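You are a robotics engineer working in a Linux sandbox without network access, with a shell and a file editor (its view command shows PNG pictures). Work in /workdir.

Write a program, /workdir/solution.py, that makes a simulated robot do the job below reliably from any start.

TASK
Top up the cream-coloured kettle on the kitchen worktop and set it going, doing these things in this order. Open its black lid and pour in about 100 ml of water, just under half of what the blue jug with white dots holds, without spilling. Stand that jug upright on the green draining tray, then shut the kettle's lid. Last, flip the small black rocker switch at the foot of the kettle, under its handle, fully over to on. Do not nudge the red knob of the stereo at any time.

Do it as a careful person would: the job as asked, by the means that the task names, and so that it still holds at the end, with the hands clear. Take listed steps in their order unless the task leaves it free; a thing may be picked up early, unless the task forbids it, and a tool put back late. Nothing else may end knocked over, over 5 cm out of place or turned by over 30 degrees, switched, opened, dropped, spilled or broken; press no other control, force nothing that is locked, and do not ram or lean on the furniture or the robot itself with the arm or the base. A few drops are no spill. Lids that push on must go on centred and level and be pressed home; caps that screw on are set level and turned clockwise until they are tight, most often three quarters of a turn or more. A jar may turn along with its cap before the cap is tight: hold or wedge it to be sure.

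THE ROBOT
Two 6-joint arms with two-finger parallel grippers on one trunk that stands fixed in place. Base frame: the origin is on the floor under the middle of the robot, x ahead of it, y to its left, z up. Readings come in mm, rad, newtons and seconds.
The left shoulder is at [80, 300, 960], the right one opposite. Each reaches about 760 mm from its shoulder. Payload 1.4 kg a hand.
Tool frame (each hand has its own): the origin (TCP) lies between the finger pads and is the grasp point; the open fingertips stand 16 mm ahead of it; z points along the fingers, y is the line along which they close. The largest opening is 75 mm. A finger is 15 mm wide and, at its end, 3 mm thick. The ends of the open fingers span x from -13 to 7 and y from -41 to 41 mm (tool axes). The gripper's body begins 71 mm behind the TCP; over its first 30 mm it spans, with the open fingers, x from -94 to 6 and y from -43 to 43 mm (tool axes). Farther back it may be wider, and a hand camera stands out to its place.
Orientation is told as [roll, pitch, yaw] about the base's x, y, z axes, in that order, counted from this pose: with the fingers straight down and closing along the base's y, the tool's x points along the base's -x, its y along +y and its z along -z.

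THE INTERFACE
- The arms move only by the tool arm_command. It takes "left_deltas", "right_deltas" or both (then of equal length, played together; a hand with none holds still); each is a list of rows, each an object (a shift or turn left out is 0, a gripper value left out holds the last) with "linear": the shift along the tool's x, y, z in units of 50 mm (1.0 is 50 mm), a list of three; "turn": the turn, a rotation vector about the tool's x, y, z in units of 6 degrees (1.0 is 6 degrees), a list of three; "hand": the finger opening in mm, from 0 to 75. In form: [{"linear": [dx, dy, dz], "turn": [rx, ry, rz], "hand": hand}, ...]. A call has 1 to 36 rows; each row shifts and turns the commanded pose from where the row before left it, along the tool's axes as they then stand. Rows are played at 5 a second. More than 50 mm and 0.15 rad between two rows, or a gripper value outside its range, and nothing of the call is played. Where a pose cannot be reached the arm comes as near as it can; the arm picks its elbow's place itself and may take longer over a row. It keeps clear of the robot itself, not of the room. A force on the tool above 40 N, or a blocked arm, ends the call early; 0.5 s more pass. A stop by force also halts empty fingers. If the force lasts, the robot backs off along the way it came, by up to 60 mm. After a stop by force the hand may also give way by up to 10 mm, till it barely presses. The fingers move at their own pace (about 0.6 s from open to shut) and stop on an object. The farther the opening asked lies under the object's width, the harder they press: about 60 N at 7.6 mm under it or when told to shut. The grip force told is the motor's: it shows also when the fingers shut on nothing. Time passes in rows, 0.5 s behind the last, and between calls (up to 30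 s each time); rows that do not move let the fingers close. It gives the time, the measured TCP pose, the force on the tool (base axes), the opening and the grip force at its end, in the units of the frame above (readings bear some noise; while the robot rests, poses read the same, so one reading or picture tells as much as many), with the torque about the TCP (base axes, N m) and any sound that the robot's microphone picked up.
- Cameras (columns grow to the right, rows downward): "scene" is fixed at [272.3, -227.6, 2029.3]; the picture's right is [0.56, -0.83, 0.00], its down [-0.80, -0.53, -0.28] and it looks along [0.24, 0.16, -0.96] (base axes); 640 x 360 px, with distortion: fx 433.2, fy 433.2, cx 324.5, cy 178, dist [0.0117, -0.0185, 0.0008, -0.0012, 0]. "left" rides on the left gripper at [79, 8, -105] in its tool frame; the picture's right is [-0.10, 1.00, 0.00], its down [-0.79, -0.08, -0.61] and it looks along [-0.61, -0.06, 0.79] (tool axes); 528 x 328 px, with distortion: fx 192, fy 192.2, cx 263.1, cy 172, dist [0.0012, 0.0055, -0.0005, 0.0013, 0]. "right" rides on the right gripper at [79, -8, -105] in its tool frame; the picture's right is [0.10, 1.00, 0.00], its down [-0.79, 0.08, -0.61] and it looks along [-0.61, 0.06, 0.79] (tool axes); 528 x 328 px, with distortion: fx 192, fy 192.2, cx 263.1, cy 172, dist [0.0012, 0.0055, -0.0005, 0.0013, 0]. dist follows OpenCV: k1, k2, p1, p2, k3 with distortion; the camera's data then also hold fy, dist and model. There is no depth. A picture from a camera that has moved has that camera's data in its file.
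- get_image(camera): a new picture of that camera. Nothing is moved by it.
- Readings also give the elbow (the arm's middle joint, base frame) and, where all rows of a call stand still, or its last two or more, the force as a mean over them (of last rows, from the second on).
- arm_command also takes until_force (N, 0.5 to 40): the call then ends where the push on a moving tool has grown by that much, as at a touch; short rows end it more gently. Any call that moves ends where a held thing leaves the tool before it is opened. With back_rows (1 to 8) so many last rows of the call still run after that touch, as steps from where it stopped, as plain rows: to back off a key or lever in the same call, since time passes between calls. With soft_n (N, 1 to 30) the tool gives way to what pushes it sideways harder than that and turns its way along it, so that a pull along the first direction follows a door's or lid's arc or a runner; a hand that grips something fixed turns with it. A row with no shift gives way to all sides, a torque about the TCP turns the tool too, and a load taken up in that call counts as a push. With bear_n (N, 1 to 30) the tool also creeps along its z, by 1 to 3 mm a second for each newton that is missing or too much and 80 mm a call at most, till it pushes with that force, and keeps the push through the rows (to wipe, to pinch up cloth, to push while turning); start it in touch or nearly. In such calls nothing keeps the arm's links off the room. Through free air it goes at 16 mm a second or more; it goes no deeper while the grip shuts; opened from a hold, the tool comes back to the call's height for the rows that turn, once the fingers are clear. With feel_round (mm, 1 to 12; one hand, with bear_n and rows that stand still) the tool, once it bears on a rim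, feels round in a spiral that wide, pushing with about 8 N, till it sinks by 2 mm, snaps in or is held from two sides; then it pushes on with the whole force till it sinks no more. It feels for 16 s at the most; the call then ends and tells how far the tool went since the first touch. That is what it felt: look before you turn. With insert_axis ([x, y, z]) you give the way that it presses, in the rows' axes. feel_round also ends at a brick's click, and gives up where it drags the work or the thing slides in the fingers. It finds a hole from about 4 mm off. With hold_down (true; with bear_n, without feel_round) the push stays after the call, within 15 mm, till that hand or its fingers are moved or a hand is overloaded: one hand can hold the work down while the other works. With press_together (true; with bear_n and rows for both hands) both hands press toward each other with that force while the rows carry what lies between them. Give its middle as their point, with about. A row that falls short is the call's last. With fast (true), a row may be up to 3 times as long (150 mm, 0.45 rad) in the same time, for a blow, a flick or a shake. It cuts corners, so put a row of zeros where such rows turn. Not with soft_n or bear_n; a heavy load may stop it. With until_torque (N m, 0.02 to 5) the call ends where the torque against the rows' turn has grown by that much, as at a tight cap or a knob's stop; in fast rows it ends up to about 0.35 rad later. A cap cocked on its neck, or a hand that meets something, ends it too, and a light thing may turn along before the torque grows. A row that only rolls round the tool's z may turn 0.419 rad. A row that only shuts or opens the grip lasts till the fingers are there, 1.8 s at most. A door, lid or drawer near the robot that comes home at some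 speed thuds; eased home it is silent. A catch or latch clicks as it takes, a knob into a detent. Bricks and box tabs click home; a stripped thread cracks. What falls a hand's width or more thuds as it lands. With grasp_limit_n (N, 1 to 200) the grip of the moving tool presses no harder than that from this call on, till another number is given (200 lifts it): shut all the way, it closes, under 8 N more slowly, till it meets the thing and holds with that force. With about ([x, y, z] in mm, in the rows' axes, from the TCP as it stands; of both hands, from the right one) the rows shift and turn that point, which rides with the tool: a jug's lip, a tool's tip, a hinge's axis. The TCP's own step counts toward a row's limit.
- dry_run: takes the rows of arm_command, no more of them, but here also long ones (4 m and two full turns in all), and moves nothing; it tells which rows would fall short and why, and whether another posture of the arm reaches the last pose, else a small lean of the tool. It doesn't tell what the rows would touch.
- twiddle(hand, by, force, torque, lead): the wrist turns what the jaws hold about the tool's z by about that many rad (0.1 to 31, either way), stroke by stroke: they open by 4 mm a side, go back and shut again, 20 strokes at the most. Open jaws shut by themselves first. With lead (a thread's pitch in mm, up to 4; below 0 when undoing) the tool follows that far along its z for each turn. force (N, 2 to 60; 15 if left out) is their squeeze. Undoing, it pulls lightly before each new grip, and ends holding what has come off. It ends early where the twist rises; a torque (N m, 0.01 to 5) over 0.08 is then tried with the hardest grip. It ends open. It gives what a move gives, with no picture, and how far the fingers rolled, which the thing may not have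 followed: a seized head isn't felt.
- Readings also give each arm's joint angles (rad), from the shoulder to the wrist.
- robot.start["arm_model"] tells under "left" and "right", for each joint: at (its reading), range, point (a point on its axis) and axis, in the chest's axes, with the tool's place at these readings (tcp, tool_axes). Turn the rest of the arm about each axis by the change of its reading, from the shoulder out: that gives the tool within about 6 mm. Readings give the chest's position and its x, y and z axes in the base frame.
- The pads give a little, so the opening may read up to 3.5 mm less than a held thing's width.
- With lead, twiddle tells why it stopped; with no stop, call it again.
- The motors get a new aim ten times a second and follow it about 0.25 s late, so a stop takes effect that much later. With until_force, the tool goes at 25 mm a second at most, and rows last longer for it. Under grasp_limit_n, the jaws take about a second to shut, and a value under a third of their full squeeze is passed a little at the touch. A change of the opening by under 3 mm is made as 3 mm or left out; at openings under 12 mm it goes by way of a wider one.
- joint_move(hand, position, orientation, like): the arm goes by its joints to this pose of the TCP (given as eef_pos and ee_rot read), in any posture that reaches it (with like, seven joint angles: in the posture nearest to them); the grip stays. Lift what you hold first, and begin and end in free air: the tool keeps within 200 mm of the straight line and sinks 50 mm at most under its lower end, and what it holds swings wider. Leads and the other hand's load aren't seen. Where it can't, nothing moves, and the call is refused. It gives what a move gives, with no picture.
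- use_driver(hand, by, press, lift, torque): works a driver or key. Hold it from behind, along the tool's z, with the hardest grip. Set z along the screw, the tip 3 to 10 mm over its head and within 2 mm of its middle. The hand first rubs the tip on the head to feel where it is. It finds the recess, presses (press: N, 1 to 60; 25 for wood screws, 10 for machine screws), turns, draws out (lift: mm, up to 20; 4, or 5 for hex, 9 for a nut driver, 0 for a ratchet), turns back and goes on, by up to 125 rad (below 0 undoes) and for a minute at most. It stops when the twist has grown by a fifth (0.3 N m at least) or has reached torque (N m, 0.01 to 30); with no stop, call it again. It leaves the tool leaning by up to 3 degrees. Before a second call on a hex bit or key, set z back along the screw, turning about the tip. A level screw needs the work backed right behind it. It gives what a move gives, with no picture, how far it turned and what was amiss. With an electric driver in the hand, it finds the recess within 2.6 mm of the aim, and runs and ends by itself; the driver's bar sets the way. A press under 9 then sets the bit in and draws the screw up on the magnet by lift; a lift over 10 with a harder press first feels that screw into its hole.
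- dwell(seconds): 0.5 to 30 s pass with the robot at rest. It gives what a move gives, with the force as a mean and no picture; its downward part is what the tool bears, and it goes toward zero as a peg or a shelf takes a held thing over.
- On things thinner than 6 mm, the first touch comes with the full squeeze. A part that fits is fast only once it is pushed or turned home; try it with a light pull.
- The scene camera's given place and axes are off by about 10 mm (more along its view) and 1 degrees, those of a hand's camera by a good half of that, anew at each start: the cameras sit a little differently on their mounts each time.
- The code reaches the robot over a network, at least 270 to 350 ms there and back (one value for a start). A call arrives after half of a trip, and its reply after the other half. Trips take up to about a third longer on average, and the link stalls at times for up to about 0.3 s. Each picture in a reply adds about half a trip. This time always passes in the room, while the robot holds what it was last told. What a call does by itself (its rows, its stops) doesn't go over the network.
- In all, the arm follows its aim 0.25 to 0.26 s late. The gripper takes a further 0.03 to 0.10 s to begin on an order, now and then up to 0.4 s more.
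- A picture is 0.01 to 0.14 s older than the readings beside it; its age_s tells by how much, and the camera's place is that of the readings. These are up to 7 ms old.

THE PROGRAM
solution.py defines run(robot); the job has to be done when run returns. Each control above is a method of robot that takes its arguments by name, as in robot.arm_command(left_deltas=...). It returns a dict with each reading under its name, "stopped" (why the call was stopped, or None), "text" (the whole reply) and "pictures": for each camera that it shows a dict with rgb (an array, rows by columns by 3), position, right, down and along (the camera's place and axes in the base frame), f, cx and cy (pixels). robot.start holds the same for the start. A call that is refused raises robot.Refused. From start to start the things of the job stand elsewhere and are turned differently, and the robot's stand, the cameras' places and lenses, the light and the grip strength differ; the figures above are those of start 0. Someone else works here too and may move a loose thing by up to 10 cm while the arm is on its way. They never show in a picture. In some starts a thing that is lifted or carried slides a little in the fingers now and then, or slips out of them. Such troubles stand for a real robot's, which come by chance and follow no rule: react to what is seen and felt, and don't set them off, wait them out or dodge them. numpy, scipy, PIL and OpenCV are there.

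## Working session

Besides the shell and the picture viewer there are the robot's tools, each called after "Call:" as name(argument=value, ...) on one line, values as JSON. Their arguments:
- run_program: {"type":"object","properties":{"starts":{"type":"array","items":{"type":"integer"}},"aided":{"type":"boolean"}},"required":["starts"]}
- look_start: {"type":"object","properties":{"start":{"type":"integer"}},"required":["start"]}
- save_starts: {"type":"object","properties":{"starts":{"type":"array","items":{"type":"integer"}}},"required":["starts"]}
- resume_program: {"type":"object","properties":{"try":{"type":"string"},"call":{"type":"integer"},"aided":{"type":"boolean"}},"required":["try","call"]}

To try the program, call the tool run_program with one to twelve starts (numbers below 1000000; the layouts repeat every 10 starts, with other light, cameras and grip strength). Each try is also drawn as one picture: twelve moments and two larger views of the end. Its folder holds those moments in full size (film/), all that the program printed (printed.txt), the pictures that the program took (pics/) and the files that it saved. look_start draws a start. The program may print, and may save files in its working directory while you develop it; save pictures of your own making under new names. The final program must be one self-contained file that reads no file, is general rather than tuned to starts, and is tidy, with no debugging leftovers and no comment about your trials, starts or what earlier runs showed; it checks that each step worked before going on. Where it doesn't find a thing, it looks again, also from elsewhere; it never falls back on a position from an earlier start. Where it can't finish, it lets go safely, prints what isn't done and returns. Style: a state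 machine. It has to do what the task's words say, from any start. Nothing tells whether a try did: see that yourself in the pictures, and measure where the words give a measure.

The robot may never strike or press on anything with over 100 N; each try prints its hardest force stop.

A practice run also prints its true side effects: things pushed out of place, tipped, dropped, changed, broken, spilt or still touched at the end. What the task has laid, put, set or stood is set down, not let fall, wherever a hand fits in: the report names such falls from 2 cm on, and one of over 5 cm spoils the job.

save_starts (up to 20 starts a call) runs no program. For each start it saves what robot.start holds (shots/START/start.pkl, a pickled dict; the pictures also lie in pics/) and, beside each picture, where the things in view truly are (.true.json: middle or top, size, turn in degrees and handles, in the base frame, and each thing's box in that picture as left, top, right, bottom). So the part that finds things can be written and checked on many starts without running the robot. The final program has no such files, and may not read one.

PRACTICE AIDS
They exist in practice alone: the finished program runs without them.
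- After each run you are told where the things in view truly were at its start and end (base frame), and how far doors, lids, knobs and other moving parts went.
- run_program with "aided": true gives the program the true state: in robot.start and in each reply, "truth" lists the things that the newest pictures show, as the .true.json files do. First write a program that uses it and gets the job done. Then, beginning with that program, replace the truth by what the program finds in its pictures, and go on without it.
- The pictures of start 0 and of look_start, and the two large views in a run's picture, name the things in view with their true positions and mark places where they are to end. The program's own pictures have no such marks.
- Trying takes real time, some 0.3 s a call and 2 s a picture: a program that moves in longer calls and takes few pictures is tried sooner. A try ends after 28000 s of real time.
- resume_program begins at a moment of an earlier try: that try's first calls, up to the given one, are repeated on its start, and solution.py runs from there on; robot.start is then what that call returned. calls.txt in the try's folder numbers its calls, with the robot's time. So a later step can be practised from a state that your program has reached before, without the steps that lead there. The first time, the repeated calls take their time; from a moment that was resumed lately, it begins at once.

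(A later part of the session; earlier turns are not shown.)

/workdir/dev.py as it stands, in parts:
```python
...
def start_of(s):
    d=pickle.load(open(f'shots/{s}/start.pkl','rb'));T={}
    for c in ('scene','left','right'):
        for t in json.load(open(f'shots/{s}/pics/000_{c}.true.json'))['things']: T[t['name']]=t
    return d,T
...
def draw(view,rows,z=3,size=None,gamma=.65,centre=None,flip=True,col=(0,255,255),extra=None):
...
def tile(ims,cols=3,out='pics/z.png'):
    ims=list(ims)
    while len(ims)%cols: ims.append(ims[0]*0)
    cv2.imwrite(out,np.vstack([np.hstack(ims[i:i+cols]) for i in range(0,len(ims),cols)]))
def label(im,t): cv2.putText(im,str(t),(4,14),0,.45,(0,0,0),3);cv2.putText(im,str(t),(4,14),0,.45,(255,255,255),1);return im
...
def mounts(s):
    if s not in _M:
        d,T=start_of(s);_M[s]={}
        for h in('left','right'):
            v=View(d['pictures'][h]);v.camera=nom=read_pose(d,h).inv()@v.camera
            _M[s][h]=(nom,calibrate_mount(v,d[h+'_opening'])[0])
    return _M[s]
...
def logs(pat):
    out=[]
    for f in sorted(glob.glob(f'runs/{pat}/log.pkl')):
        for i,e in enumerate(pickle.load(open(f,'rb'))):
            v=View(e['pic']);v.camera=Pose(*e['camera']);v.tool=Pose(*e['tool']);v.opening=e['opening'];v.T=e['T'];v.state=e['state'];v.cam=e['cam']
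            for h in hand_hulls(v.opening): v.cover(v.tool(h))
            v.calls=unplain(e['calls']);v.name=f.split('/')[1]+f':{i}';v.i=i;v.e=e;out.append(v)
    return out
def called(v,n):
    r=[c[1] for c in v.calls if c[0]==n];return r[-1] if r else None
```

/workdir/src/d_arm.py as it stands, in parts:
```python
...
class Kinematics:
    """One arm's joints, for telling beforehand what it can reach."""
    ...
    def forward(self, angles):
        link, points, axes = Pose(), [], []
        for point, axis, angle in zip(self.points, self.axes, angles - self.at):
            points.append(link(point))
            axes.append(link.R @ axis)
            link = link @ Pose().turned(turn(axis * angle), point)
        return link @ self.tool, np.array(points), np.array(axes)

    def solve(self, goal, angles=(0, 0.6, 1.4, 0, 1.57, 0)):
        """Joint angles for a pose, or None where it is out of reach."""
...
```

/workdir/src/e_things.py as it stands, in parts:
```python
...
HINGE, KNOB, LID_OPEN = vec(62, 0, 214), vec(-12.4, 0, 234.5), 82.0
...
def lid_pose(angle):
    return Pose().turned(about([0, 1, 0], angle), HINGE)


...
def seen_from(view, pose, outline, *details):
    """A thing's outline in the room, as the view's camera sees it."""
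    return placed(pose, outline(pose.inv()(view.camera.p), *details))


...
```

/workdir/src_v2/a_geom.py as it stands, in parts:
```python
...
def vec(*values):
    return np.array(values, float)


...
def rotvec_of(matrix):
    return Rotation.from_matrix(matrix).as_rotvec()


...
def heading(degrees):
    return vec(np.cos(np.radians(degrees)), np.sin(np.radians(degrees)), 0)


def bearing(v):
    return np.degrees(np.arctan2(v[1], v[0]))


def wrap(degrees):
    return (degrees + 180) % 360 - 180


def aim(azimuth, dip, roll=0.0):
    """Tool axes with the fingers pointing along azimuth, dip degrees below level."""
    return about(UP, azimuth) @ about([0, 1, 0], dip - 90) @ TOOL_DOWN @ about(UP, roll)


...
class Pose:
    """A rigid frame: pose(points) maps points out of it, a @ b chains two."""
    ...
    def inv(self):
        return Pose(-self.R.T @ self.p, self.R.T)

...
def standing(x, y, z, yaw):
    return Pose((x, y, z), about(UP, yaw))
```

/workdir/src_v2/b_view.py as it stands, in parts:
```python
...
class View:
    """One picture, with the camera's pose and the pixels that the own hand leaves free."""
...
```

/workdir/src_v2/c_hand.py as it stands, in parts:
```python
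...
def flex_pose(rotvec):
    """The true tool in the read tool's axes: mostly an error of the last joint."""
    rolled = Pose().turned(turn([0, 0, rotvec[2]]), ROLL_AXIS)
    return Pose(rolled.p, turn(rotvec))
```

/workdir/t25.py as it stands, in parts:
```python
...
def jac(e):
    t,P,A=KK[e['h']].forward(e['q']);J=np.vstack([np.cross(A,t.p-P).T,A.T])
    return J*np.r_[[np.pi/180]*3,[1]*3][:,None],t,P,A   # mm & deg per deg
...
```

```bash
cd /workdir && cat > t26.py <<'E'
exec(open('t25.py').read().split('for model in')[0])
def ev(sig,noise=.4,verbose=False,bias=np.zeros(6)):
  res={'left':[],'right':[]};ab=[];rr=[];lid=[]
  for s in range(12):
    for h in('left','right'):
        E=[e for e in D if e['s']==s and e['h']==h and not e['held']]
        x=bias.copy();P=np.diag(np.array(sig,float)**2);R=[];seen=set()
        for e in E:
            J,t,Pn,A=jac(e);H=J[3:];inn=np.degrees(e['rot'])-H@x
            if len(R)>1:rr.append(inn)
            G=P@H.T@np.linalg.inv(H@P@H.T+np.eye(3)*noise**2);x=x+G@inn;P=P-G@H@P
            key=(tuple((e['read'][0]/25).round()),tuple((e['q']/.2).round()))
            if e['pos'] is not None and key not in seen:
                seen.add(key)
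                if sig[0]==0:  # present model
                    Rr=e['read'][1];f=Rr.T@e['rot'];p=Rr@flex_pose(f).p
                else:p=J[:3]@x
                R.append(e['pos']-p)
        if len(R)>2:R=np.array(R);res[h]+=list(R-R.mean(0));ab.append(R.mean(0))
  print(sig,noise,'within L',np.std(res['left'],0),'R',np.std(res['right'],0),'max',np.abs(res['left']).max().round(),np.abs(res['right']).max().round(),'abs',np.mean(ab,0),np.std(ab,0),'innov',np.std(rr).round(2))
ev((0,1,1,2,2,3))
for sig in((.1,.1,.1,3,3,3),(.5,.5,.5,2.5,2.5,3),(1,1,1,2.5,2.5,3),(.5,1,1,1.5,2,3),(2,2,2,2,2,2)):ev(sig)
E
python3 t26.py
```

```text
(0, 1, 1, 2, 2, 3) 0.4 within L [2.14 2.09 2.27] R [3.46 3.6  3.9 ] max 10.0 18.0 abs [-3.04 -1.02 -4.18] [2.67 4.26 6.84] innov 0.28
(0.1, 0.1, 0.1, 3, 3, 3) 0.4 within L [1.77 1.76 1.43] R [2.97 3.71 3.1 ] max 7.0 15.0 abs [-1.82  0.4  -2.15] [8.39 4.6  1.8 ] innov 0.28
(0.5, 0.5, 0.5, 2.5, 2.5, 3) 0.4 within L [1.77 1.92 1.42] R [2.98 3.65 3.08] max 7.0 15.0 abs [-1.91  0.37 -1.94] [8.09 3.97 1.34] innov 0.28
(1, 1, 1, 2.5, 2.5, 3) 0.4 within L [1.86 2.15 1.41] R [3.09 3.74 3.06] max 7.0 16.0 abs [-2.12  0.33 -1.42] [7.35 3.47 1.79] innov 0.28
(0.5, 1, 1, 1.5, 2, 3) 0.4 within L [1.85 2.11 1.4 ] R [3.32 3.77 3.09] max 7.0 17.0 abs [-2.19  0.22 -0.7 ] [6.24 3.84 3.96] innov 0.28
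(2, 2, 2, 2, 2, 2) 0.4 within L [2.24 2.76 1.42] R [3.68 4.1  3.22] max 9.0 18.0 abs [-2.65 -0.05 -0.16] [5.46 2.96 6.14] innov 0.28
```

```bash
cd /workdir && cat > t27.py <<'E'
exec(open('t25.py').read().split('for model in')[0])
K=KK['left']
def fit(s,h):
    rows=[];y=[];w=[]
    for e in D:
        if e['s']==s and e['h']==h and not e['held']:
            J=jac(e)[0];rows+=list(J[3:]);y+=list(np.degrees(e['rot']));w+=[1/.4]*3
            if e['pos'] is not None:rows+=list(J[:3]);y+=list(e['pos']);w+=[1/2.5]*3
    A_,y,w=map(np.array,(rows,y,w));return np.linalg.solve((A_*w[:,None]**2).T@A_+np.eye(6)/25,(A_*w[:,None]**2).T@y)
for s in range(12):
    x=np.radians(fit(s,'left'));V=logs(f'021_start{s}');v=V[2];k=called(v,'find_kettle')[0]
    read=View(v.e['pic']).camera@mounts(s)['left'][0].inv();flex=rotvec_of(read.R.T@v.tool.R);o=[]
    d0,_=start_of(s);K=Kinematics(d0,'left')
    home=K.forward(K.at+x)[0].p-K.tool.p
    t=v.T['kettle'];c=vec(*t['centre'])-31.3*heading(t['yaw']);kt=standing(c[0],c[1],830,t['yaw'])
    for a in(0,81):
        H=lid_pose(a)@Pose(KNOB+[0,-2,1.5],aim(85,10));r=k@H@flex_pose(flex).inv();q=K.solve(r)
        true=K.forward(q+x)[0];o.append(true.p-(kt@H).p)
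    print(s,np.degrees(x).round(1),'home err',home.round(0),'shut',o[0].round(0),'open',o[1].round(0))
E
python3 t27.py
```

```text
0 [-0.8 -0.7  1.4  0.  -1.6  6. ] home err [-7. -6. -2.] shut [3. 1. 0.] open [8. 1. 2.]
1 [ 0.5 -0.8  1.2 -0.3  1.5  1.5] home err [-4.  0. -0.] shut [ 1. -3.  2.] open [-1. -2.  4.]
2 [-0.9  0.3  0.2  1.1 -1.4  2.2] home err [-6. -1. -1.] shut [-1.  3.  1.] open [4. 3. 2.]
3 [ 1.2  0.5  0.1  0.8  3.1 -0.5] home err [-4.  4. -1.] shut [-2.  1. -0.] open [-7.  1.  2.]
4 [-0.1 -1.1  1.1 -0.3 -1.   0.6] home err [-4. -3.  0.] shut [ 2. -2.  2.] open [ 4. -1.  3.]
5 [ 0.6  0.5  0.3  0.9  1.6 -1.1] home err [-6.  3. -2.] shut [-2.  2.  1.] open [-4.  2.  2.]
6 [ 0.7 -4.1  3.4 -3.6 -2.5  0.5] home err [  1. -11.   2.] shut [-1. -7.  8.] open [ 2. -2.  8.]
7 [ 0.1  1.9 -1.3  2.9  0.6 -3.1] home err [-7.  4. -3.] shut [ 3.  1. -3.] open [ 2. -0. -2.]
8 [ 0.6 -3.1  3.  -2.5 -1.1  0. ] home err [-2. -7.  5.] shut [-2. -6.  6.] open [-1. -1.  6.]
9 [ 1.  -1.1  1.1 -0.7  1.5 -0.1] home err [-2.  0.  0.] shut [-0. -2.  2.] open [-3. -0.  2.]
10 [-0.7 -0.8  1.6 -0.3 -1.3  6.3] home err [-7. -6. -2.] shut [-0.  3.  1.] open [4. 4. 2.]
11 [ 0.6 -0.9  1.4 -0.6  1.8  1.4] home err [-4.  0. -1.] shut [-3. -1.  3.] open [-5. -0.  4.]
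```

```bash
cd /workdir && cat > t28.py <<'E'
from dev import *
L=[]
for s in range(12):
    seen=set();o=[]
    for v in logs(f'021_start{s}'):
        r=called(v,'find_jug');t=v.T.get('coffee bean jug')
        if r and v.cam=='right' and v.state in('find_jug','approach_jug','free_handle','fetch_jug') and t['tilt']==0 and t['foot_top_z'][0]>820:
            c=vec(*t['centre'])-22.5*heading(t['yaw']);key=(v.state,tuple(c.round(-1)),round(t['yaw'],-1),round(r[0].yaw,-1))
            if key in seen:continue
            seen.add(key);rel=wrap(t['yaw']-bearing(v.camera.p-c))
            o.append(f"{v.i}{v.state[0:2]}:{wrap(r[0].yaw-t['yaw']):.0f}/{r[1]:.2f}/v{rel:.0f}"+('!POS' if np.linalg.norm((r[0].p-c)[:2])>20 else ''))
    print(s,*o)
E
python3 t28.py; cat > zz.py <<'E'
from dev import *
import sys
ims=[]
for a in sys.argv[1:]:
    s,i=a.split(':');v=logs(s if '*' in s else f'021_start{s}')[int(i)]
    r=called(v,'find_jug') or called(v,'find_held_jug');t=v.T['coffee bean jug']
    ims.append(label(draw(v,seen_from(v,r[0],jug_outline),z=2.6,size=(130,120)),f"{a} {v.state} fit {r[0].yaw:.0f} true {t['yaw']:.0f}"))
tile(ims,4)
E
```

```text
0 4fi:-1/0.68/v-24 5ap:0/0.76/v-16 6fr:-0/0.69/v-33 7fr:-5/0.69/v-9 8fe:-5/0.65/v2
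1 4fi:15/0.36/v-33!POS 5fi:-0/0.80/v-18 6ap:-5/0.63/v-14 7fr:-1/0.62/v-26 8fr:-17/0.64/v0 9fe:-17/0.67/v16 12fi:-38/0.89/v18 13ap:-56/0.60/v39 14fr:-58/0.28/v25!POS 17fi:-40/0.74/v18 29fr:-53/0.26/v24!POS
2 4fi:-11/0.50/v-33!POS 5ap:-0/0.80/v-14 8fi:-5/0.58/v-34 10fr:-0/0.72/v-33 11fr:-11/0.61/v-5 12fe:-11/0.69/v9
3 21fi:-1/0.72/v-19 22ap:1/0.79/v-16 23fr:-1/0.56/v-27 24fr:-11/0.69/v-4 25fe:-11/0.68/v8
4 4fi:59/0.45/v-29 5ap:37/0.62/v-15 6fe:37/0.64/v-40 9fi:0/0.56/v-28 10ap:-1/0.69/v-15 11fr:-0/0.65/v-33 12fr:-5/0.59/v-12 13fe:-5/0.67/v3
5 4fi:61/0.39/v-29 5fi:31/0.79/v-13 6ap:33/0.70/v-16 7fr:35/0.46/v-5 22fi:-2/0.49/v-29 23ap:-1/0.74/v-16 24fr:-0/0.62/v-33 25fr:-9/0.63/v-7 26fe:-9/0.69/v6
6 8fi:-32/0.85/v11 9ap:-31/0.68/v14 10fe:-31/0.74/v30
7 11fi:0/0.65/v-22 12ap:1/0.75/v-15 13fe:1/0.67/v-2 20fi:42/0.49/v-19!POS 21ap:34/0.29/v-12!POS 24fi:41/0.62/v-19 25ap:31/0.63/v-12 26fe:31/0.46/v-31 29fi:-1/0.61/v-19!POS 30ap:-3/0.64/v-11
8 4fi:16/0.53/v-33!POS 5ap:27/0.69/v-9 8fi:57/0.28/v-33!POS 9fi:-1/0.76/v-18 10ap:-1/0.81/v-14 11fr:-0/0.60/v-31 12fr:-14/0.62/v-3 13fe:-14/0.70/v12
9 4fi:58/0.39/v-28 5fi:31/0.82/v-12 6ap:32/0.72/v-15 7fe:32/0.51/v-32 10fi:9/0.54/v-28 11ap:-5/0.75/v-14 12fr:-1/0.51/v-26 13fr:-12/0.64/v-3 14fe:-12/0.65/v13
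10 4fi:-1/0.67/v-24 5ap:0/0.78/v-15 6fr:-0/0.64/v-32 7fr:-7/0.56/v-7 8fe:-7/0.70/v6
11 4fi:16/0.34/v-33!POS 5fi:-0/0.66/v-19 6ap:-0/0.73/v-14 7fr:0/0.57/v-31 8fr:-8/0.50/v-7 9fe:-8/0.66/v7
```

```bash
cd /workdir && ls && wc -l src/*.py harness.py && cat mk.sh rs.sh harness.py
```

```text
bundle.py
dev.py
e1.py
fitfing.py
fitj.py
fitk.py
fitl.py
harness.py
lib0.py
lib0b.py
mk.sh
mkcal.py
pics
rs.sh
runs
sheet.py
shots
solution.py
src
src_v1
src_v2
start0
t1.py
t10.py
t11.py
t12.py
t13.py
t14.py
t15.py
t16.py
t17.py
t18.py
t19.py
t2.py
t20.py
t21.py
t22.py
t23.py
t24.py
t25.py
t26.py
t27.py
t28.py
t3.py
t4.py
t5.py
t6.py
t7.py
t8.py
t9.py
tab.py
util.py
vis0.py
zz.py
   96 src/a_geom.py
  222 src/b_view.py
   51 src/c_hand.py
  162 src/d_arm.py
  230 src/e_things.py
   45 src/f_room.py
  442 src/g_job.py
   96 harness.py
 1344 total
#!/bin/bash
# mk.sh [final|quiet|verbose] [extra file]
cd /workdir
python3 - "$@" <<'P'
import glob,sys,re
mode=sys.argv[1]
s='\n\n\n'.join(open(f).read().strip('\n') for f in sorted(glob.glob('src/[a-g]_*.py')))+'\n'
if mode!='final':
    job=open('src/g_job.py').read();job=job[job.index('# ---- the states'):]
    if '# ---- the machine' in job: job=job[:job.index('# ---- the machine')]
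    st=[n for n in re.findall(r'    def (\w+)\(self\)',job) if n!='run']
    s+=f'\nVERBOSE={mode=="verbose"}\nSTATES_TRACED={st}\n'
    if len(sys.argv)>2: s+=open(sys.argv[2]).read()
    s+=open('harness.py').read()
open('solution.py','w').write(s);compile(s,'solution.py','exec')
P
#!/bin/bash
# rs.sh run_dir_glob n extra.py : solution.py that resumes from snapshot n with resumed(job) from extra.py
cd /workdir
python3 - "$@" <<'P'
import sys,glob,pickle,zlib,base64
d=glob.glob('runs/'+sys.argv[1])[0];n=int(sys.argv[2])
sn=pickle.load(open(d+'/snap.pkl','rb'))[n]
open('/tmp/extra.py','w').write(f'SNAP_N={n}\nSNAP={base64.b64encode(zlib.compress(pickle.dumps(sn,2)))!r}\n'+'\n'.join(sys.argv[4:])+'\n'+open(sys.argv[3]).read())
print(d,n)
P
./mk.sh quiet /tmp/extra.py

# ---- development harness
import pickle as _pk, traceback as _tb, builtins as _bi, time as _time
np.set_printoptions(precision=1,suppress=True,linewidth=220)
_LOG=[];_T={};_NOW={'t':0,'state':'','n':0};_F=[]
def _p(*a): _F.append(' '.join(map(str,a)))
class _Spy:
    def __init__(s,r): s.r=r;s.start=r.start;s.Refused=r.Refused
    def _do(s,f,**k):
        r=getattr(s.r,f)(**k);_NOW['n']+=1
        if 't' in r:_NOW['t']=r['t']
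        _T.update({t['name']:t for t in r.get('truth',[])});_NOW['r']=r
        ex=[l for l in r['text'].split('\n') if f in('arm_command','dwell') and l.strip() and not l.startswith(('left_','right_','chest','t:','stops so')) and 'joints allow' not in l]
        if ex:_p('   TEXT',_NOW['n'],str(ex)[:300])
        return r
    def arm_command(s,**k): return s._do('arm_command',**k)
    def get_image(s,**k): return s._do('get_image',**k)
    def dwell(s,**k): return s._do('dwell',**k)
    def dry_run(s,**k): return s._do('dry_run',**k)
def _fmt(x):
    if isinstance(x,Pose): return f'P({x.p} yaw {x.yaw:.1f} tilt {x.tilt:.1f})'
    if isinstance(x,tuple): return '('+', '.join(map(_fmt,x))+')'
    if isinstance(x,(float,np.floating)): return f'{x:.2f}'
    return str(x)
def _truth(n):
    t=_T.get(n)
    if not t:return ''
    if 'now' in t:return f" TRUE {t['now']}"
    c=vec(*t['centre'])-(31.3 if n=='kettle' else 22.5)*heading(t['yaw']);return f" TRUE {c[:2]} z {t['foot_top_z'][0]} yaw {t['yaw']} tilt {t['tilt']}"
def _trace(n,tn=None):
    f=globals()[n]
    def g(*a,**k):
        r=f(*a,**k);_p('  ',n,_fmt(r),_truth(tn(a) if callable(tn) else tn))
        if isinstance(a[0],View): _LOG[-1]['calls'].append((n,r,[getattr(x,"__name__",x) for x in a[1:]]))
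        return r
    globals()[n]=g
_trace('find_kettle','kettle');_trace('find_jug','coffee bean jug');_trace('find_held_jug','coffee bean jug');_trace('water_level');_trace('jug_from_above')
_trace('find_angle',lambda a:'kettle lid' if a[2] is lid_pose else 'kettle switch')
_look=Arm.look
def _l(s):
    v=_look(s);_p(f"  look{len(_LOG)} {s.name} #{_NOW['n']} t={_NOW['t']} at",s.pose.p,'flex',np.degrees(s.flex),'open',s.opening)
    _snap();_LOG.append(dict(state=_NOW['state'],cam=s.name,pic=_NOW['r']['pictures'][s.name],camera=(v.camera.p,v.camera.R),tool=(s.pose.p,s.pose.R),opening=s.opening,T=dict(_T),calls=[],t=_NOW['t'],n=_NOW['n']));return v
Arm.look=_l
_move=Arm.move
def _m(s,*g,**k):
    r=_move(s,*g,**k)
    _p(f"    move {s.name[0]} #{_NOW['n']}",g[-1].p,'err',s.pose.p-g[-1].p,np.degrees(rotvec_of(s.pose.R@g[-1].R.T)),'trim',s.trim[:3],'lag %.0f'%s.command.gap(s.read)[0],'F',_NOW['r'][s.name+'_ft_force']);return r
Arm.move=_m
_fing=Arm.fingers
def _f(s,*a):
    r=_fing(s,*a)
    if a[0]==0:_p('   shut',r,_NOW['r'][s.name+'_gripper_force'])
    return r
Arm.fingers=_f
def _st(n):
    f=getattr(Job,n)
    def g(s):
        _p(f"== {n} #{_NOW['n']} t={_NOW['t']}");_NOW['state']=n;_snap()
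        try:r=f(s)
        except Trouble as e: _p('   TROUBLE',e);raise
        if n=='gauge':_p('   ML',_fmt((s.first_ml,s.now_ml)))
        return r
    setattr(Job,n,g)
for _n in STATES_TRACED:_st(_n)
def _plain(x):
    if isinstance(x,Pose):return ('P',x.p.copy(),x.R.copy())
    if isinstance(x,(tuple,list)):return type(x)(map(_plain,x))
    if isinstance(x,np.ndarray):return x.copy()
    if isinstance(x,dict):return {k:_plain(v) for k,v in x.items()}
    if type(x).__name__ in('Hand','Job','Kinematics','TrayMap'):return ('O',type(x).__name__,{k:_plain(v) for k,v in vars(x).items() if k!='robot'})
    return x
def _unplain(x,robot):
    if isinstance(x,tuple) and len(x)==3 and isinstance(x[0],str):
        if x[0]=='P':return Pose(x[1],x[2])
        if x[0]=='O':
            o=object.__new__(globals()[x[1]]);o.__dict__.update(_unplain(x[2],robot));o.robot=robot;return o
    if isinstance(x,(tuple,list)):return type(x)(_unplain(y,robot) for y in x)
    if isinstance(x,dict):return {k:_unplain(v,robot) for k,v in x.items()}
    return x
_SN={};_J=[]
def _snap():
    if _J:_SN[_NOW['n']]=_plain(_J[0])
_ji=Job.__init__
def _i(s,r):_ji(s,r);_J.append(s)
Job.__init__=_i
_run=run
def run(robot):
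    try:
        if 'SNAP' in globals():
            import base64,zlib
            _NOW['n']=SNAP_N;_NOW['r']=robot.start;_J.append(_unplain(_pk.loads(zlib.decompress(base64.b64decode(SNAP))),_Spy(robot)));resumed(_J[0])
        else:_run(_Spy(robot))
    except Exception:_p(_tb.format_exc());print('EXC',_tb.format_exc().strip().split('\n')[-1])
    _p('calls',_NOW['n'],'t',_NOW['t'],'cpu',_time.process_time())
    for e in _LOG:e['calls']=_plain(e['calls'])
    _pk.dump(_LOG,open('log.pkl','wb'));_pk.dump(_SN,open('snap.pkl','wb'));open('log.txt','w').write('\n'.join(_F)+'\n')
```

```bash
cd /workdir && cat src/a_geom.py src/b_view.py
```

```text
import itertools

import cv2
import numpy as np
from scipy.spatial.transform import Rotation

UP = np.array([0.0, 0.0, 1.0])
TOOL_DOWN = np.diag([-1.0, 1.0, -1.0])


# ------------------------------------------------------------------ geometry

def vec(*values):
    return np.array(values, float)


def unit(v):
    return v / np.maximum(np.linalg.norm(v, axis=-1, keepdims=True), 1e-9)


def turn(rotvec):
    return cv2.Rodrigues(np.asarray(rotvec, float))[0]


def rotvec_of(matrix):
    return Rotation.from_matrix(matrix).as_rotvec()


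def about(axis, degrees):
    return turn(np.radians(degrees) * np.asarray(axis, float))


def heading(degrees):
    return vec(np.cos(np.radians(degrees)), np.sin(np.radians(degrees)), 0)


def bearing(v):
    return np.degrees(np.arctan2(v[1], v[0]))


def wrap(degrees):
    return (degrees + 180) % 360 - 180


def aim(azimuth, dip, roll=0.0):
    """Tool axes with the fingers pointing along azimuth, dip degrees below level."""
    return about(UP, azimuth) @ about([0, 1, 0], dip - 90) @ TOOL_DOWN @ about(UP, roll)


def grid(*axes):
    return np.array(list(itertools.product(*axes)), float)


class Pose:
    """A rigid frame: pose(points) maps points out of it, a @ b chains two."""

    def __init__(self, p=(0, 0, 0), R=np.eye(3)):
        self.p, self.R = np.array(p, float), np.array(R, float)

    def __call__(self, points):
        return np.asarray(points, float) @ self.R.T + self.p

    def __matmul__(self, other):
        return Pose(self(other.p), self.R @ other.R)

    def inv(self):
        return Pose(-self.R.T @ self.p, self.R.T)

    def shifted(self, by):
        return Pose(self.p + by, self.R)

    def turned(self, rotation, centre):
        return Pose(centre + rotation @ (self.p - centre), rotation @ self.R)

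    def toward(self, other, part):
        return Pose(self.p + part * (other.p - self.p),
                    self.R @ turn(part * rotvec_of(self.R.T @ other.R)))

    def gap(self, other):
        """Distance in mm and angle in degrees to another pose."""
        return (np.linalg.norm(other.p - self.p),
                np.degrees(np.linalg.norm(rotvec_of(self.R.T @ other.R))))

    @property
    def yaw(self):
        return bearing(self.R[:, 0])

    @property
    def tilt(self):
        return np.degrees(np.arccos(np.clip(self.R[2, 2], -1, 1)))


def standing(x, y, z, yaw):
    return Pose((x, y, z), about(UP, yaw))


# ------------------------------------------------------------------ pictures

class View:
    """One picture, with the camera's pose and the pixels that the own hand leaves free."""

    def __init__(self, picture):
        self.rgb = picture["rgb"]
        self.height, self.width = self.rgb.shape[:2]
        u, _, v = np.linalg.svd(np.stack([picture[k] for k in ("right", "down", "along")], 1))
        self.camera = Pose(picture["position"], u @ v)
        self.K = np.array([[picture["f"], 0, picture["cx"]],
                           [0, picture.get("fy", picture["f"]), picture["cy"]], [0, 0, 1.0]])
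        self.dist = np.array(picture.get("dist", np.zeros(5)), float)
        self.free = np.ones((self.height, self.width), np.uint8)
        smooth = cv2.GaussianBlur(self.rgb.astype(np.float32), (0, 0), 0.7)
        colour = smooth / smooth.mean()
        self.light = np.sqrt(colour.mean(2))
        cast = np.median(((colour + 0.02) / (colour.mean(2, keepdims=True) + 0.02))[::4, ::4], axis=(0, 1))
        red, green, blue = np.moveaxis(colour / cast, 2, 0)
        self.blue = blue - red
        self.green = (2 * green - blue - red) / (2 * green + blue + red + 0.3)

    def project(self, points):
        c = (np.asarray(points, float) - self.camera.p) @ self.camera.R
        x, y = np.moveaxis(c[..., :2] / np.maximum(c[..., 2:], 1.0), -1, 0)
        k1, k2, p1, p2, k3 = self.dist
        r = np.minimum(x * x + y * y, 4.0)
        gain = 1 + r * (k1 + r * (k2 + r * k3))
        x, y = (x * gain + 2 * p1 * x * y + p2 * (r + 2 * x * x),
                y * gain + 2 * p2 * x * y + p1 * (r + 2 * y * y))
        return np.stack([self.K[0, 0] * x + self.K[0, 2], self.K[1, 1] * y + self.K[1, 2]], -1)

    def rays(self, pixels):
        flat = cv2.undistortPoints(np.asarray(pixels, float).reshape(-1, 1, 2), self.K, self.dist)[:, 0]
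        return unit(np.c_[flat, np.ones(len(flat))] @ self.camera.R.T)

    def sample(self, image, pixels, nearest=False):
        uv = np.clip(pixels, -99, 9999).astype(np.float32).reshape(len(pixels), -1, 2)
        out = cv2.remap(image, uv, None, cv2.INTER_NEAREST if nearest else cv2.INTER_LINEAR,
                        borderMode=cv2.BORDER_CONSTANT if nearest else cv2.BORDER_REPLICATE)
        return out.reshape(pixels.shape[:-1] + image.shape[2:])

    def shows(self, pixels):
        return self.sample(self.free, pixels, nearest=True) > 0

    def cover(self, points, margin=3):
        """Mark the convex hull of some points in space as hidden."""
        hull = cv2.convexHull(np.clip(self.project(points), -9999, 9999).round().astype(np.int32))
        cv2.fillConvexPoly(self.free, hull, 0)
        cv2.polylines(self.free, [hull], True, 0, 2 * margin + 1)


def room_tilt(view, tool_axes, spread):
    """The rotation that sets a camera square with the room's straight edges, and its doubt in degrees.

    spread tells how far, in degrees about each tool axis, the camera may be off.
    """
    grey = np.clip(255 * view.light / np.percentile(view.light, 99), 0, 255).astype(np.uint8)
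    found = cv2.createLineSegmentDetector().detect(grey)[0]
    ends = np.zeros((0, 2, 2)) if found is None else found.reshape(-1, 2, 2).astype(float)
    length = np.linalg.norm(ends[:, 0] - ends[:, 1], axis=1)
    ends, length = ends[length > 14], length[length > 14]
    if len(ends) < 10:
        return np.eye(3), 90.0
    on_tray = view.sample(cv2.dilate(view.green, np.ones((5, 5))), ends.mean(1)) > 0.12
    length = length * view.shows(ends.mean(1)) * ~on_tray + 1e-3
    a, b = view.rays(ends[:, 0]), view.rays(ends[:, 1])
    normal, middle = unit(np.cross(a, b)), unit(a + b)
    sigma = np.hypot(0.005, 0.35 / length)

    def misfit(axes):
        lever = np.sqrt(np.maximum(1 - (middle @ axes) ** 2, 0.02))
        return normal @ axes / lever, lever

    errors = grid(*(np.arange(-np.ceil(2.5 * s), 2.5 * s + 1) for s in spread))
    tries = Rotation.from_rotvec(np.radians(errors) @ tool_axes.T).as_matrix()
    least = np.abs(misfit(tries)[0]).min(2)
    support = (length * np.exp(-0.5 * (least / np.hypot(sigma, 0.012)) ** 2)).sum(1)
    axes = tries[np.argmax(np.log(support + 1) - 0.04 * ((errors / spread) ** 2).sum(1))]
    rows = np.arange(len(ends))
    for _ in range(15):
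        error, lever = misfit(axes)
        which = np.abs(error).argmin(1)
        error = error[rows, which]
        jacobian = np.cross(axes.T[which], normal) / lever[rows, which, None]
        weight = 1 / sigma ** 2 / (1 + (error / sigma / 1.5) ** 2) ** 2
        hessian = jacobian.T @ (jacobian * weight[:, None]) + 100 * np.eye(3)
        axes = turn(-np.linalg.solve(hessian, jacobian.T @ (weight * error))) @ axes
    return axes.T, np.degrees(np.sqrt(np.trace(np.linalg.inv(hessian))))


# ------------------------------------------------------------------ outlines and their fit

DARK, ANY, BRIGHT = 1, 0, -1    # how the inner side of an edge compares with the outer


def edge(points, inner, kind, seen=True):
    """Rows of an outline: point, next point along, a point on the inner side, kind, visible."""
    points = np.asarray(points, float)
    rows = np.empty((len(points), 11))
    rows[:, 0:3], rows[:, 3:6] = points, points + unit(np.gradient(points, axis=0))
    rows[:, 6:9], rows[:, 9], rows[:, 10] = inner, kind, seen
    return rows


def placed(pose, rows):
    return np.c_[pose(rows[:, :9].reshape(-1, 3)).reshape(-1, 9), rows[:, 9:]]


def polyline(corners, count):
    corners = np.asarray(corners, float)
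    at = np.linspace(0, len(corners) - 1, 2 * count + 1)[1::2]
    return np.stack([np.interp(at, np.arange(len(corners)), c) for c in corners.T], 1)


def ring(radius, z, degrees):
    a = np.radians(degrees)
    return np.stack(np.broadcast_arrays(radius * np.cos(a), radius * np.sin(a), z), -1)


def flanks(profile, count, eye, kind):
    """Both silhouettes of a turned shape with the given (radius, height) profile."""
    radius, z = polyline(profile, count).T
    cosine = (radius - np.gradient(radius, z) * (z - eye[2])) / max(np.hypot(eye[0], eye[1]), 1.0)
    half = np.degrees(np.arccos(np.clip(cosine, -0.99, 0.99)))
    return np.vstack([edge(ring(radius, z, bearing(eye) + side * half), ring(0, z, 0), kind, np.abs(cosine) < 0.9)
                      for side in (-1, 1)])


def tube(corners, radius, count, eye, kind):
    """Both silhouettes of a round bar."""
    middle = polyline(corners, count)
    across = np.cross(unit(np.gradient(middle, axis=0)), unit(middle - eye))
    return np.vstack([edge(middle + side * radius * unit(across), middle, kind,
                           np.linalg.norm(across, axis=1) > 0.4) for side in (-1, 1)])


def silhouette(points, count, eye, kind):
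    """The outline of a convex piece, given by points on it."""
    middle = points.mean(0)
    ahead = unit(middle - eye)
    side = unit(np.cross(ahead, [0.1, 0.2, 1]))
    flat = (points - eye) @ np.c_[side, np.cross(ahead, side)] / ((points - eye) @ ahead)[:, None]
    order = cv2.convexHull(flat.astype(np.float32), returnPoints=False)[:, 0]
    order = np.r_[order, order[0]]
    length = np.r_[0, np.cumsum(np.linalg.norm(np.diff(flat[order], axis=0), axis=1))]
    at = np.linspace(0, length[-1], count, endpoint=False)
    return edge(np.stack([np.interp(at, length, c) for c in points[order].T], 1), middle, kind)


def overlaps(rows, eye, profile, way):
    """Which rows lie behind (way 1) or in front of (way -1) a turned shape."""
    radius, z = np.array(profile, float).T
    ray = rows[:, None, :3] + way * unit(eye - rows[:, :3])[:, None] * np.arange(4, 200, 6.0)[:, None]
    return (np.hypot(ray[..., 0], ray[..., 1]) < np.interp(ray[..., 2], z, radius, 0, 0) - way).any(1)


def in_picture(view, rows):
    """Pixels and outward normals of an outline."""
    pixel = view.project(rows[:, 0:3])
    normal = unit(view.project(rows[:, 3:6]) - pixel)[:, ::-1] * [1, -1]
    outward = np.sum(normal * (pixel - view.project(rows[:, 6:9])), 1)
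    return pixel, normal * np.where(outward < 0, -1, 1)[:, None]


def find_edges(view, image, pixel, normal, kind, reach):
    """Offset and height of the best step in the image along each normal."""
    along = np.arange(-reach - 1, reach + 1.1, 0.5)
    line = pixel[:, None] + normal[:, None] * along[:, None]
    side = (normal[:, ::-1] * [1, -1])[:, None]
    profile = sum(view.sample(image, line + k * side) for k in (-1, 0, 1)) / 3
    step = profile[:, 4:] - profile[:, :-4]
    step = np.where(kind[:, None] == ANY, np.abs(step), kind[:, None] * step)
    along = along[2:-2]
    peak = (step[:, 1:-1] >= step[:, :-2]) & (step[:, 1:-1] >= step[:, 2:])
    merit = peak * np.sqrt(np.maximum(step[:, 1:-1], 0)) * np.exp(-0.7 * (along[1:-1] / reach) ** 2)
    i, best = np.arange(len(pixel)), merit.argmax(1) + 1
    before, top, after = step[i, best - 1], step[i, best], step[i, best + 1]
    offset = along[best] + 0.25 * np.clip((after - before) / np.maximum(2 * top - before - after, 1e-6), -1, 1)
    return offset, top * (merit.max(1) > 0)


def search_outline(view, image, rows, shifts, contrast, blur):
    """The score of an outline under each of many shifts in space."""
    rows = rows[rows[:, 10] > 0]
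    if not len(rows):
        return np.zeros(len(shifts))
    smooth = cv2.GaussianBlur(image, (0, 0), blur)
    normal = in_picture(view, rows)[1] * blur * 1.3
    pixel = view.project(rows[:, :3] + shifts[:, None])
    step = view.sample(smooth, pixel + normal) - view.sample(smooth, pixel - normal)
    step = np.where(rows[:, 9] == ANY, 0.5 * np.abs(step), rows[:, 9] * step)
    return (np.tanh(step / contrast) * view.shows(pixel)).sum(1)


def fit_outline(view, image, outline, start, sigma, contrast, reaches=(7, 5, 4, 3, 2, 2)):
    """Fit the numbers behind outline(numbers) to the image's edges.

    Returns the numbers, the share of the visible outline that lies on an edge, and their doubt.
    """
    start, sigma = np.array(start, float), np.array(sigma, float)
    move = np.zeros(len(start))
    for reach in reaches:
        numbers = start + sigma * move
        rows = outline(numbers)
        pixel, normal = in_picture(view, rows)
        visible = (rows[:, 10] > 0) & view.shows(pixel)
        offset, height = find_edges(view, image, pixel, normal, rows[:, 9], reach)
        trust = visible * np.clip(height / contrast - 0.3, 0, 1)
        jacobian = np.stack([np.sum((view.project(outline(numbers + 0.01 * d)[:, :3]) - pixel) * normal, 1) / 0.01
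                             for d in np.diag(sigma)], 1)
        change = np.zeros(len(start))
        for _ in range(6):
            error = offset - jacobian @ change
            weight = 2 * trust / (1 + (error / (0.35 * reach + 0.2)) ** 2) ** 2
            hessian = jacobian.T @ (jacobian * weight[:, None]) + np.eye(len(start))
            change = np.linalg.solve(hessian, jacobian.T @ (weight * offset) - move)
        move += change
    share = np.sum(trust * (np.abs(error) < 1.2)) / max(visible.sum(), 12)
    return start + sigma * move, share, sigma * np.sqrt(np.diag(np.linalg.inv(hessian)))
```

```bash
cd /workdir && cat src/c_hand.py src/d_arm.py
```

```text
# ------------------------------------------------------------------ the hand's own shape and its camera

ROLL_AXIS = vec(-44, 0, 0)      # a point on the last joint's axis, in tool axes


def finger_outline(opening):
    """What a hand's camera sees of its finger ends, in tool axes."""
    half, rows = opening / 2, []
    for side in (-1, 1):
        flip = vec(1, side, 1)
        for corners, count, inward in (
                ([(5.3, 2.5, 11.8), (5.3, 4, 2.8), (5.3, 5.5, -5.2), (5.3, 6.8, -12.2), (5.3, 13.2, -27.2),
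                  (5.3, 20.4, -44.2)], 20, (0, -3, 0)),
                ([(-8.4, 0, 13.8), (-15.2, 0, 5.8), (-21.5, 0, -2.2), (-26.5, 0, -10.2), (-31.6, 0, -18.2)],
                 16, (3, 3, 0)),
                ([(4.3, -0.9, 13.8), (-8.4, 0, 13.8)], 5, (0, 3, 0)),
                ([(5.3, 0.3, 13.8), (5.3, 2.2, 13.8)], 4, (0, 0, -3))):
            points = (polyline(corners, count) + [0, half, 0]) * flip
            rows.append(edge(points, points + flip * inward, DARK))
    return np.vstack(rows)


def hand_hulls(opening):
    """The fingers and their rail as convex pieces, in tool axes."""
    finger = [(6, 0, 15), (-9, 0, 15), (6, 3, 15), (-9, 3, 15), (6, 0, -65), (-80, 0, -65), (-80, 0, -52),
              (6, 27, -65), (6, 25, -50), (-80, 27, -55)]
    return [grid((-94, 7), (-45, 45), (-60, -72))] + [
        (np.array(finger) + [0, opening / 2, 0]) * [1, side, 1] for side in (-1, 1)]


def calibrate_mount(view, opening):
    """Where a hand's camera really sits, from its picture of the fingers; the view is in tool axes."""
    rows, steps = finger_outline(opening), np.arange(-18, 18.1, 2)
    shifts = grid(steps, steps, steps)
    score = search_outline(view, view.light, rows, shifts, 0.15, 1.5) - 0.005 * (shifts ** 2).sum(1)

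    def error(n):
        return Pose(n[:3]) @ Pose().turned(turn(np.radians(n[3:])), view.camera.p)

    numbers, share, _ = fit_outline(view, view.light, lambda n: placed(error(n), rows),
                                    np.r_[shifts[score.argmax()], 0, 0, 0], [5, 5, 5, 0.3, 0.3, 0.3], 0.08,
                                    (4, 3, 2, 2))
    return error(numbers).inv() @ view.camera, share


def flex_pose(rotvec):
    """The true tool in the read tool's axes: mostly an error of the last joint."""
    rolled = Pose().turned(turn([0, 0, rotvec[2]]), ROLL_AXIS)
    return Pose(rolled.p, turn(rotvec))


# ------------------------------------------------------------------ the arms

MOST_TRIM = vec(22, 22, 25, 0.08, 0.08, 0.08)


class Kinematics:
    """One arm's joints, for telling beforehand what it can reach."""

    JOINTS = [0, 1, 3, 4, 5, 6]
    STIFFNESS = 1000 * vec(80, 80, 80, 10, 10, 10)      # N mm a radian

    def __init__(self, start, hand):
        model = start["arm_model"][hand]
        chest = Pose(start["chest position"], np.transpose(start["chest axes"]))
        self.at, self.limits, point, axis = (np.array(model[k], float)[self.JOINTS]
                                             for k in ("at", "range", "point", "axis"))
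        self.points, self.axes = chest(point), unit(axis @ chest.R.T)
        self.tool = chest @ Pose(model["tcp"], turn(rotvec_of(np.transpose(model["tool_axes"]))))

    def forward(self, angles):
        link, points, axes = Pose(), [], []
        for point, axis, angle in zip(self.points, self.axes, angles - self.at):
            points.append(link(point))
            axes.append(link.R @ axis)
            link = link @ Pose().turned(turn(axis * angle), point)
        return link @ self.tool, np.array(points), np.array(axes)

    def solve(self, goal, angles=(0, 0.6, 1.4, 0, 1.57, 0)):
        """Joint angles for a pose, or None where it is out of reach."""
        angles = np.array(angles, float)
        for _ in range(40):
            tool, points, axes = self.forward(angles)
            error = np.r_[(goal.p - tool.p) / 200, rotvec_of(goal.R @ tool.R.T)]
            if np.linalg.norm(error) < 2e-3:
                return angles
            jacobian = np.vstack([np.cross(axes, tool.p - points).T / 200, axes.T])
            step = np.linalg.solve(jacobian.T @ jacobian + 1e-3 * np.eye(6), jacobian.T @ error)
            angles = np.clip(angles + step * min(1, 0.4 / np.abs(step).max()), *self.limits.T)
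        return None

    def against(self, pose, angles, weight, centre):
        """Where the soft joints have to aim so that the tool stands at a pose under a weight."""
        solved = self.solve(pose, angles)
        angles = angles if solved is None else solved
        tool, points, axes = self.forward(angles)
        torques = weight * np.cross(axes, tool(centre) - points) @ UP
        return self.forward(angles + torques / self.STIFFNESS)[0] @ tool.inv() @ pose


class Trouble(Exception):
    """A step has not worked."""


class Arm:
    """One arm. Its poses are those of the real tool: the readings, put right by what its camera sees."""

    def __init__(self, robot, name):
        self.robot, self.name = robot, name
        self.kinematics = Kinematics(robot.start, name)
        self.take_readings(robot.start)
        self.command = self.read
        self.flex, self.flex_known = np.zeros(3), False
        self.trim = np.zeros(6)         # what the command is ahead to beat the friction: mm and rad, base axes
        self.load, self.load_centre = 0.0, np.zeros(3)
        self.heard = ""
        view = View(robot.start["pictures"][name])
        view.camera = self.nominal_mount = self.read.inv() @ view.camera
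        self.mount = calibrate_mount(view, self.opening)[0]

    def take_readings(self, reply):
        turned = Rotation.from_euler("xyz", reply[self.name + "_ee_rot"]).as_matrix()
        self.read = Pose(reply[self.name + "_eef_pos"], turned @ TOOL_DOWN)
        self.opening = reply[self.name + "_opening"]
        self.angles = np.array(reply[self.name + "_joint angles"])[Kinematics.JOINTS]

    @property
    def pose(self):
        return self.read @ flex_pose(self.flex)

    def command_for(self, goal):
        read = goal @ flex_pose(self.flex).inv()
        if self.load:
            read = self.kinematics.against(read, self.angles, self.load, self.load_centre)
        return Pose(read.p + self.trim[:3], turn(self.trim[3:]) @ read.R)

    def send(self, rows, **options):
        """Play rows; tells whether all of them were within reach."""
        for i in range(0, len(rows), 36):
            try:
                reply = self.robot.arm_command(**{self.name + "_deltas": rows[i:i + 36]}, **options)
            except self.robot.Refused as refusal:
                self.start_afresh()
                raise Trouble(f"the {self.name} arm refused a move: {refusal}")
            self.take_readings(reply)
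            self.heard = reply["text"].partition("heard:")[2]
            if reply["stopped"]:
                self.command, self.trim = self.read, np.zeros(6)
                raise Trouble(f"the {self.name} arm was stopped: {reply['stopped']}")
            if "out of reach" in reply["text"]:
                self.start_afresh()
                return False
        return True

    def start_afresh(self):
        """After rows that were not all played, the command is told from where the tool stands."""
        self.trim = np.zeros(6)
        self.command = self.command_for(self.pose)

    def move(self, *goals, speed=150, rate=35):
        """Lead the tool through some poses in one smooth run, at mm and degrees a second."""
        self.trim *= np.exp(-(self.pose.gap(goals[-1])[0] / 100) ** 2)
        corners = [self.command] + [self.command_for(goal) for goal in goals]
        gaps = np.array([a.gap(b) for a, b in zip(corners, corners[1:])])
        times = np.r_[0, np.cumsum((gaps / [speed, rate]).max(1) + 1e-6)]
        count = int(times[-1] * 5) + 3
        pace = np.minimum(np.minimum(np.arange(count) + 1, count - np.arange(count)), 3)
        rows = []
        for at in np.interp(np.cumsum(pace) / pace.sum() * times[-1], times, np.arange(len(corners))):
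            i = min(int(at), len(goals) - 1)
            pose = corners[i].toward(corners[i + 1], at - i)
            step, self.command = self.command.inv() @ pose, pose
            rows.append({"linear": (step.p / 50).tolist(), "turn": (rotvec_of(step.R) / np.radians(6)).tolist()})
        reached = self.send(rows)
        distance, angle = self.pose.gap(goals[-1])
        if distance > 60 or angle > 15:
            self.start_afresh()
            raise Trouble(f"the {self.name} hand does not get where it should")
        return reached

    def settle(self, goal, within=2.0, tries=4):
        """Make up for the joints' friction till the tool stands at the goal; gives the distance left."""
        for _ in range(tries):
            distance, angle = self.pose.gap(goal)
            if distance < within and angle < 0.5 * within:
                break
            self.trim += 0.8 * np.r_[goal.p - self.pose.p, rotvec_of(goal.R @ self.pose.R.T)]
            self.trim = np.clip(self.trim, -MOST_TRIM, MOST_TRIM)
            if not self.move(goal, speed=40, rate=10):
                break
        return self.pose.gap(goal)[0]

    def reach(self, *goals, within=2.0, **pace):
        self.move(*goals, **pace)
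        if self.settle(goals[-1], within) > within + 8:
            raise Trouble(f"the {self.name} hand does not get where it should")

    def fingers(self, opening, force=200):
        self.send([{"hand": opening}] * (2 if force == 200 else 5), grasp_limit_n=force)
        return self.opening

    def look(self):
        """A picture from the hand's camera; the room's straight edges in it tell how the hand is really turned."""
        view = View(self.robot.get_image(camera=self.name)["pictures"][self.name])
        self.read = view.camera @ self.nominal_mount.inv()
        view.camera = self.pose @ self.mount
        for hull in hand_hulls(self.opening):
            view.cover(self.pose(hull))
        rotation, doubt = room_tilt(view, self.pose.R, vec(1.5, 1.5, 1.5) if self.flex_known else vec(2, 2, 4))
        if doubt < 0.6 and (not self.flex_known or np.linalg.norm(rotvec_of(rotation)) < np.radians(4)):
            self.flex, self.flex_known = rotvec_of(self.read.R.T @ rotation @ self.pose.R), True
        view.camera = self.pose @ self.mount
        return view
```

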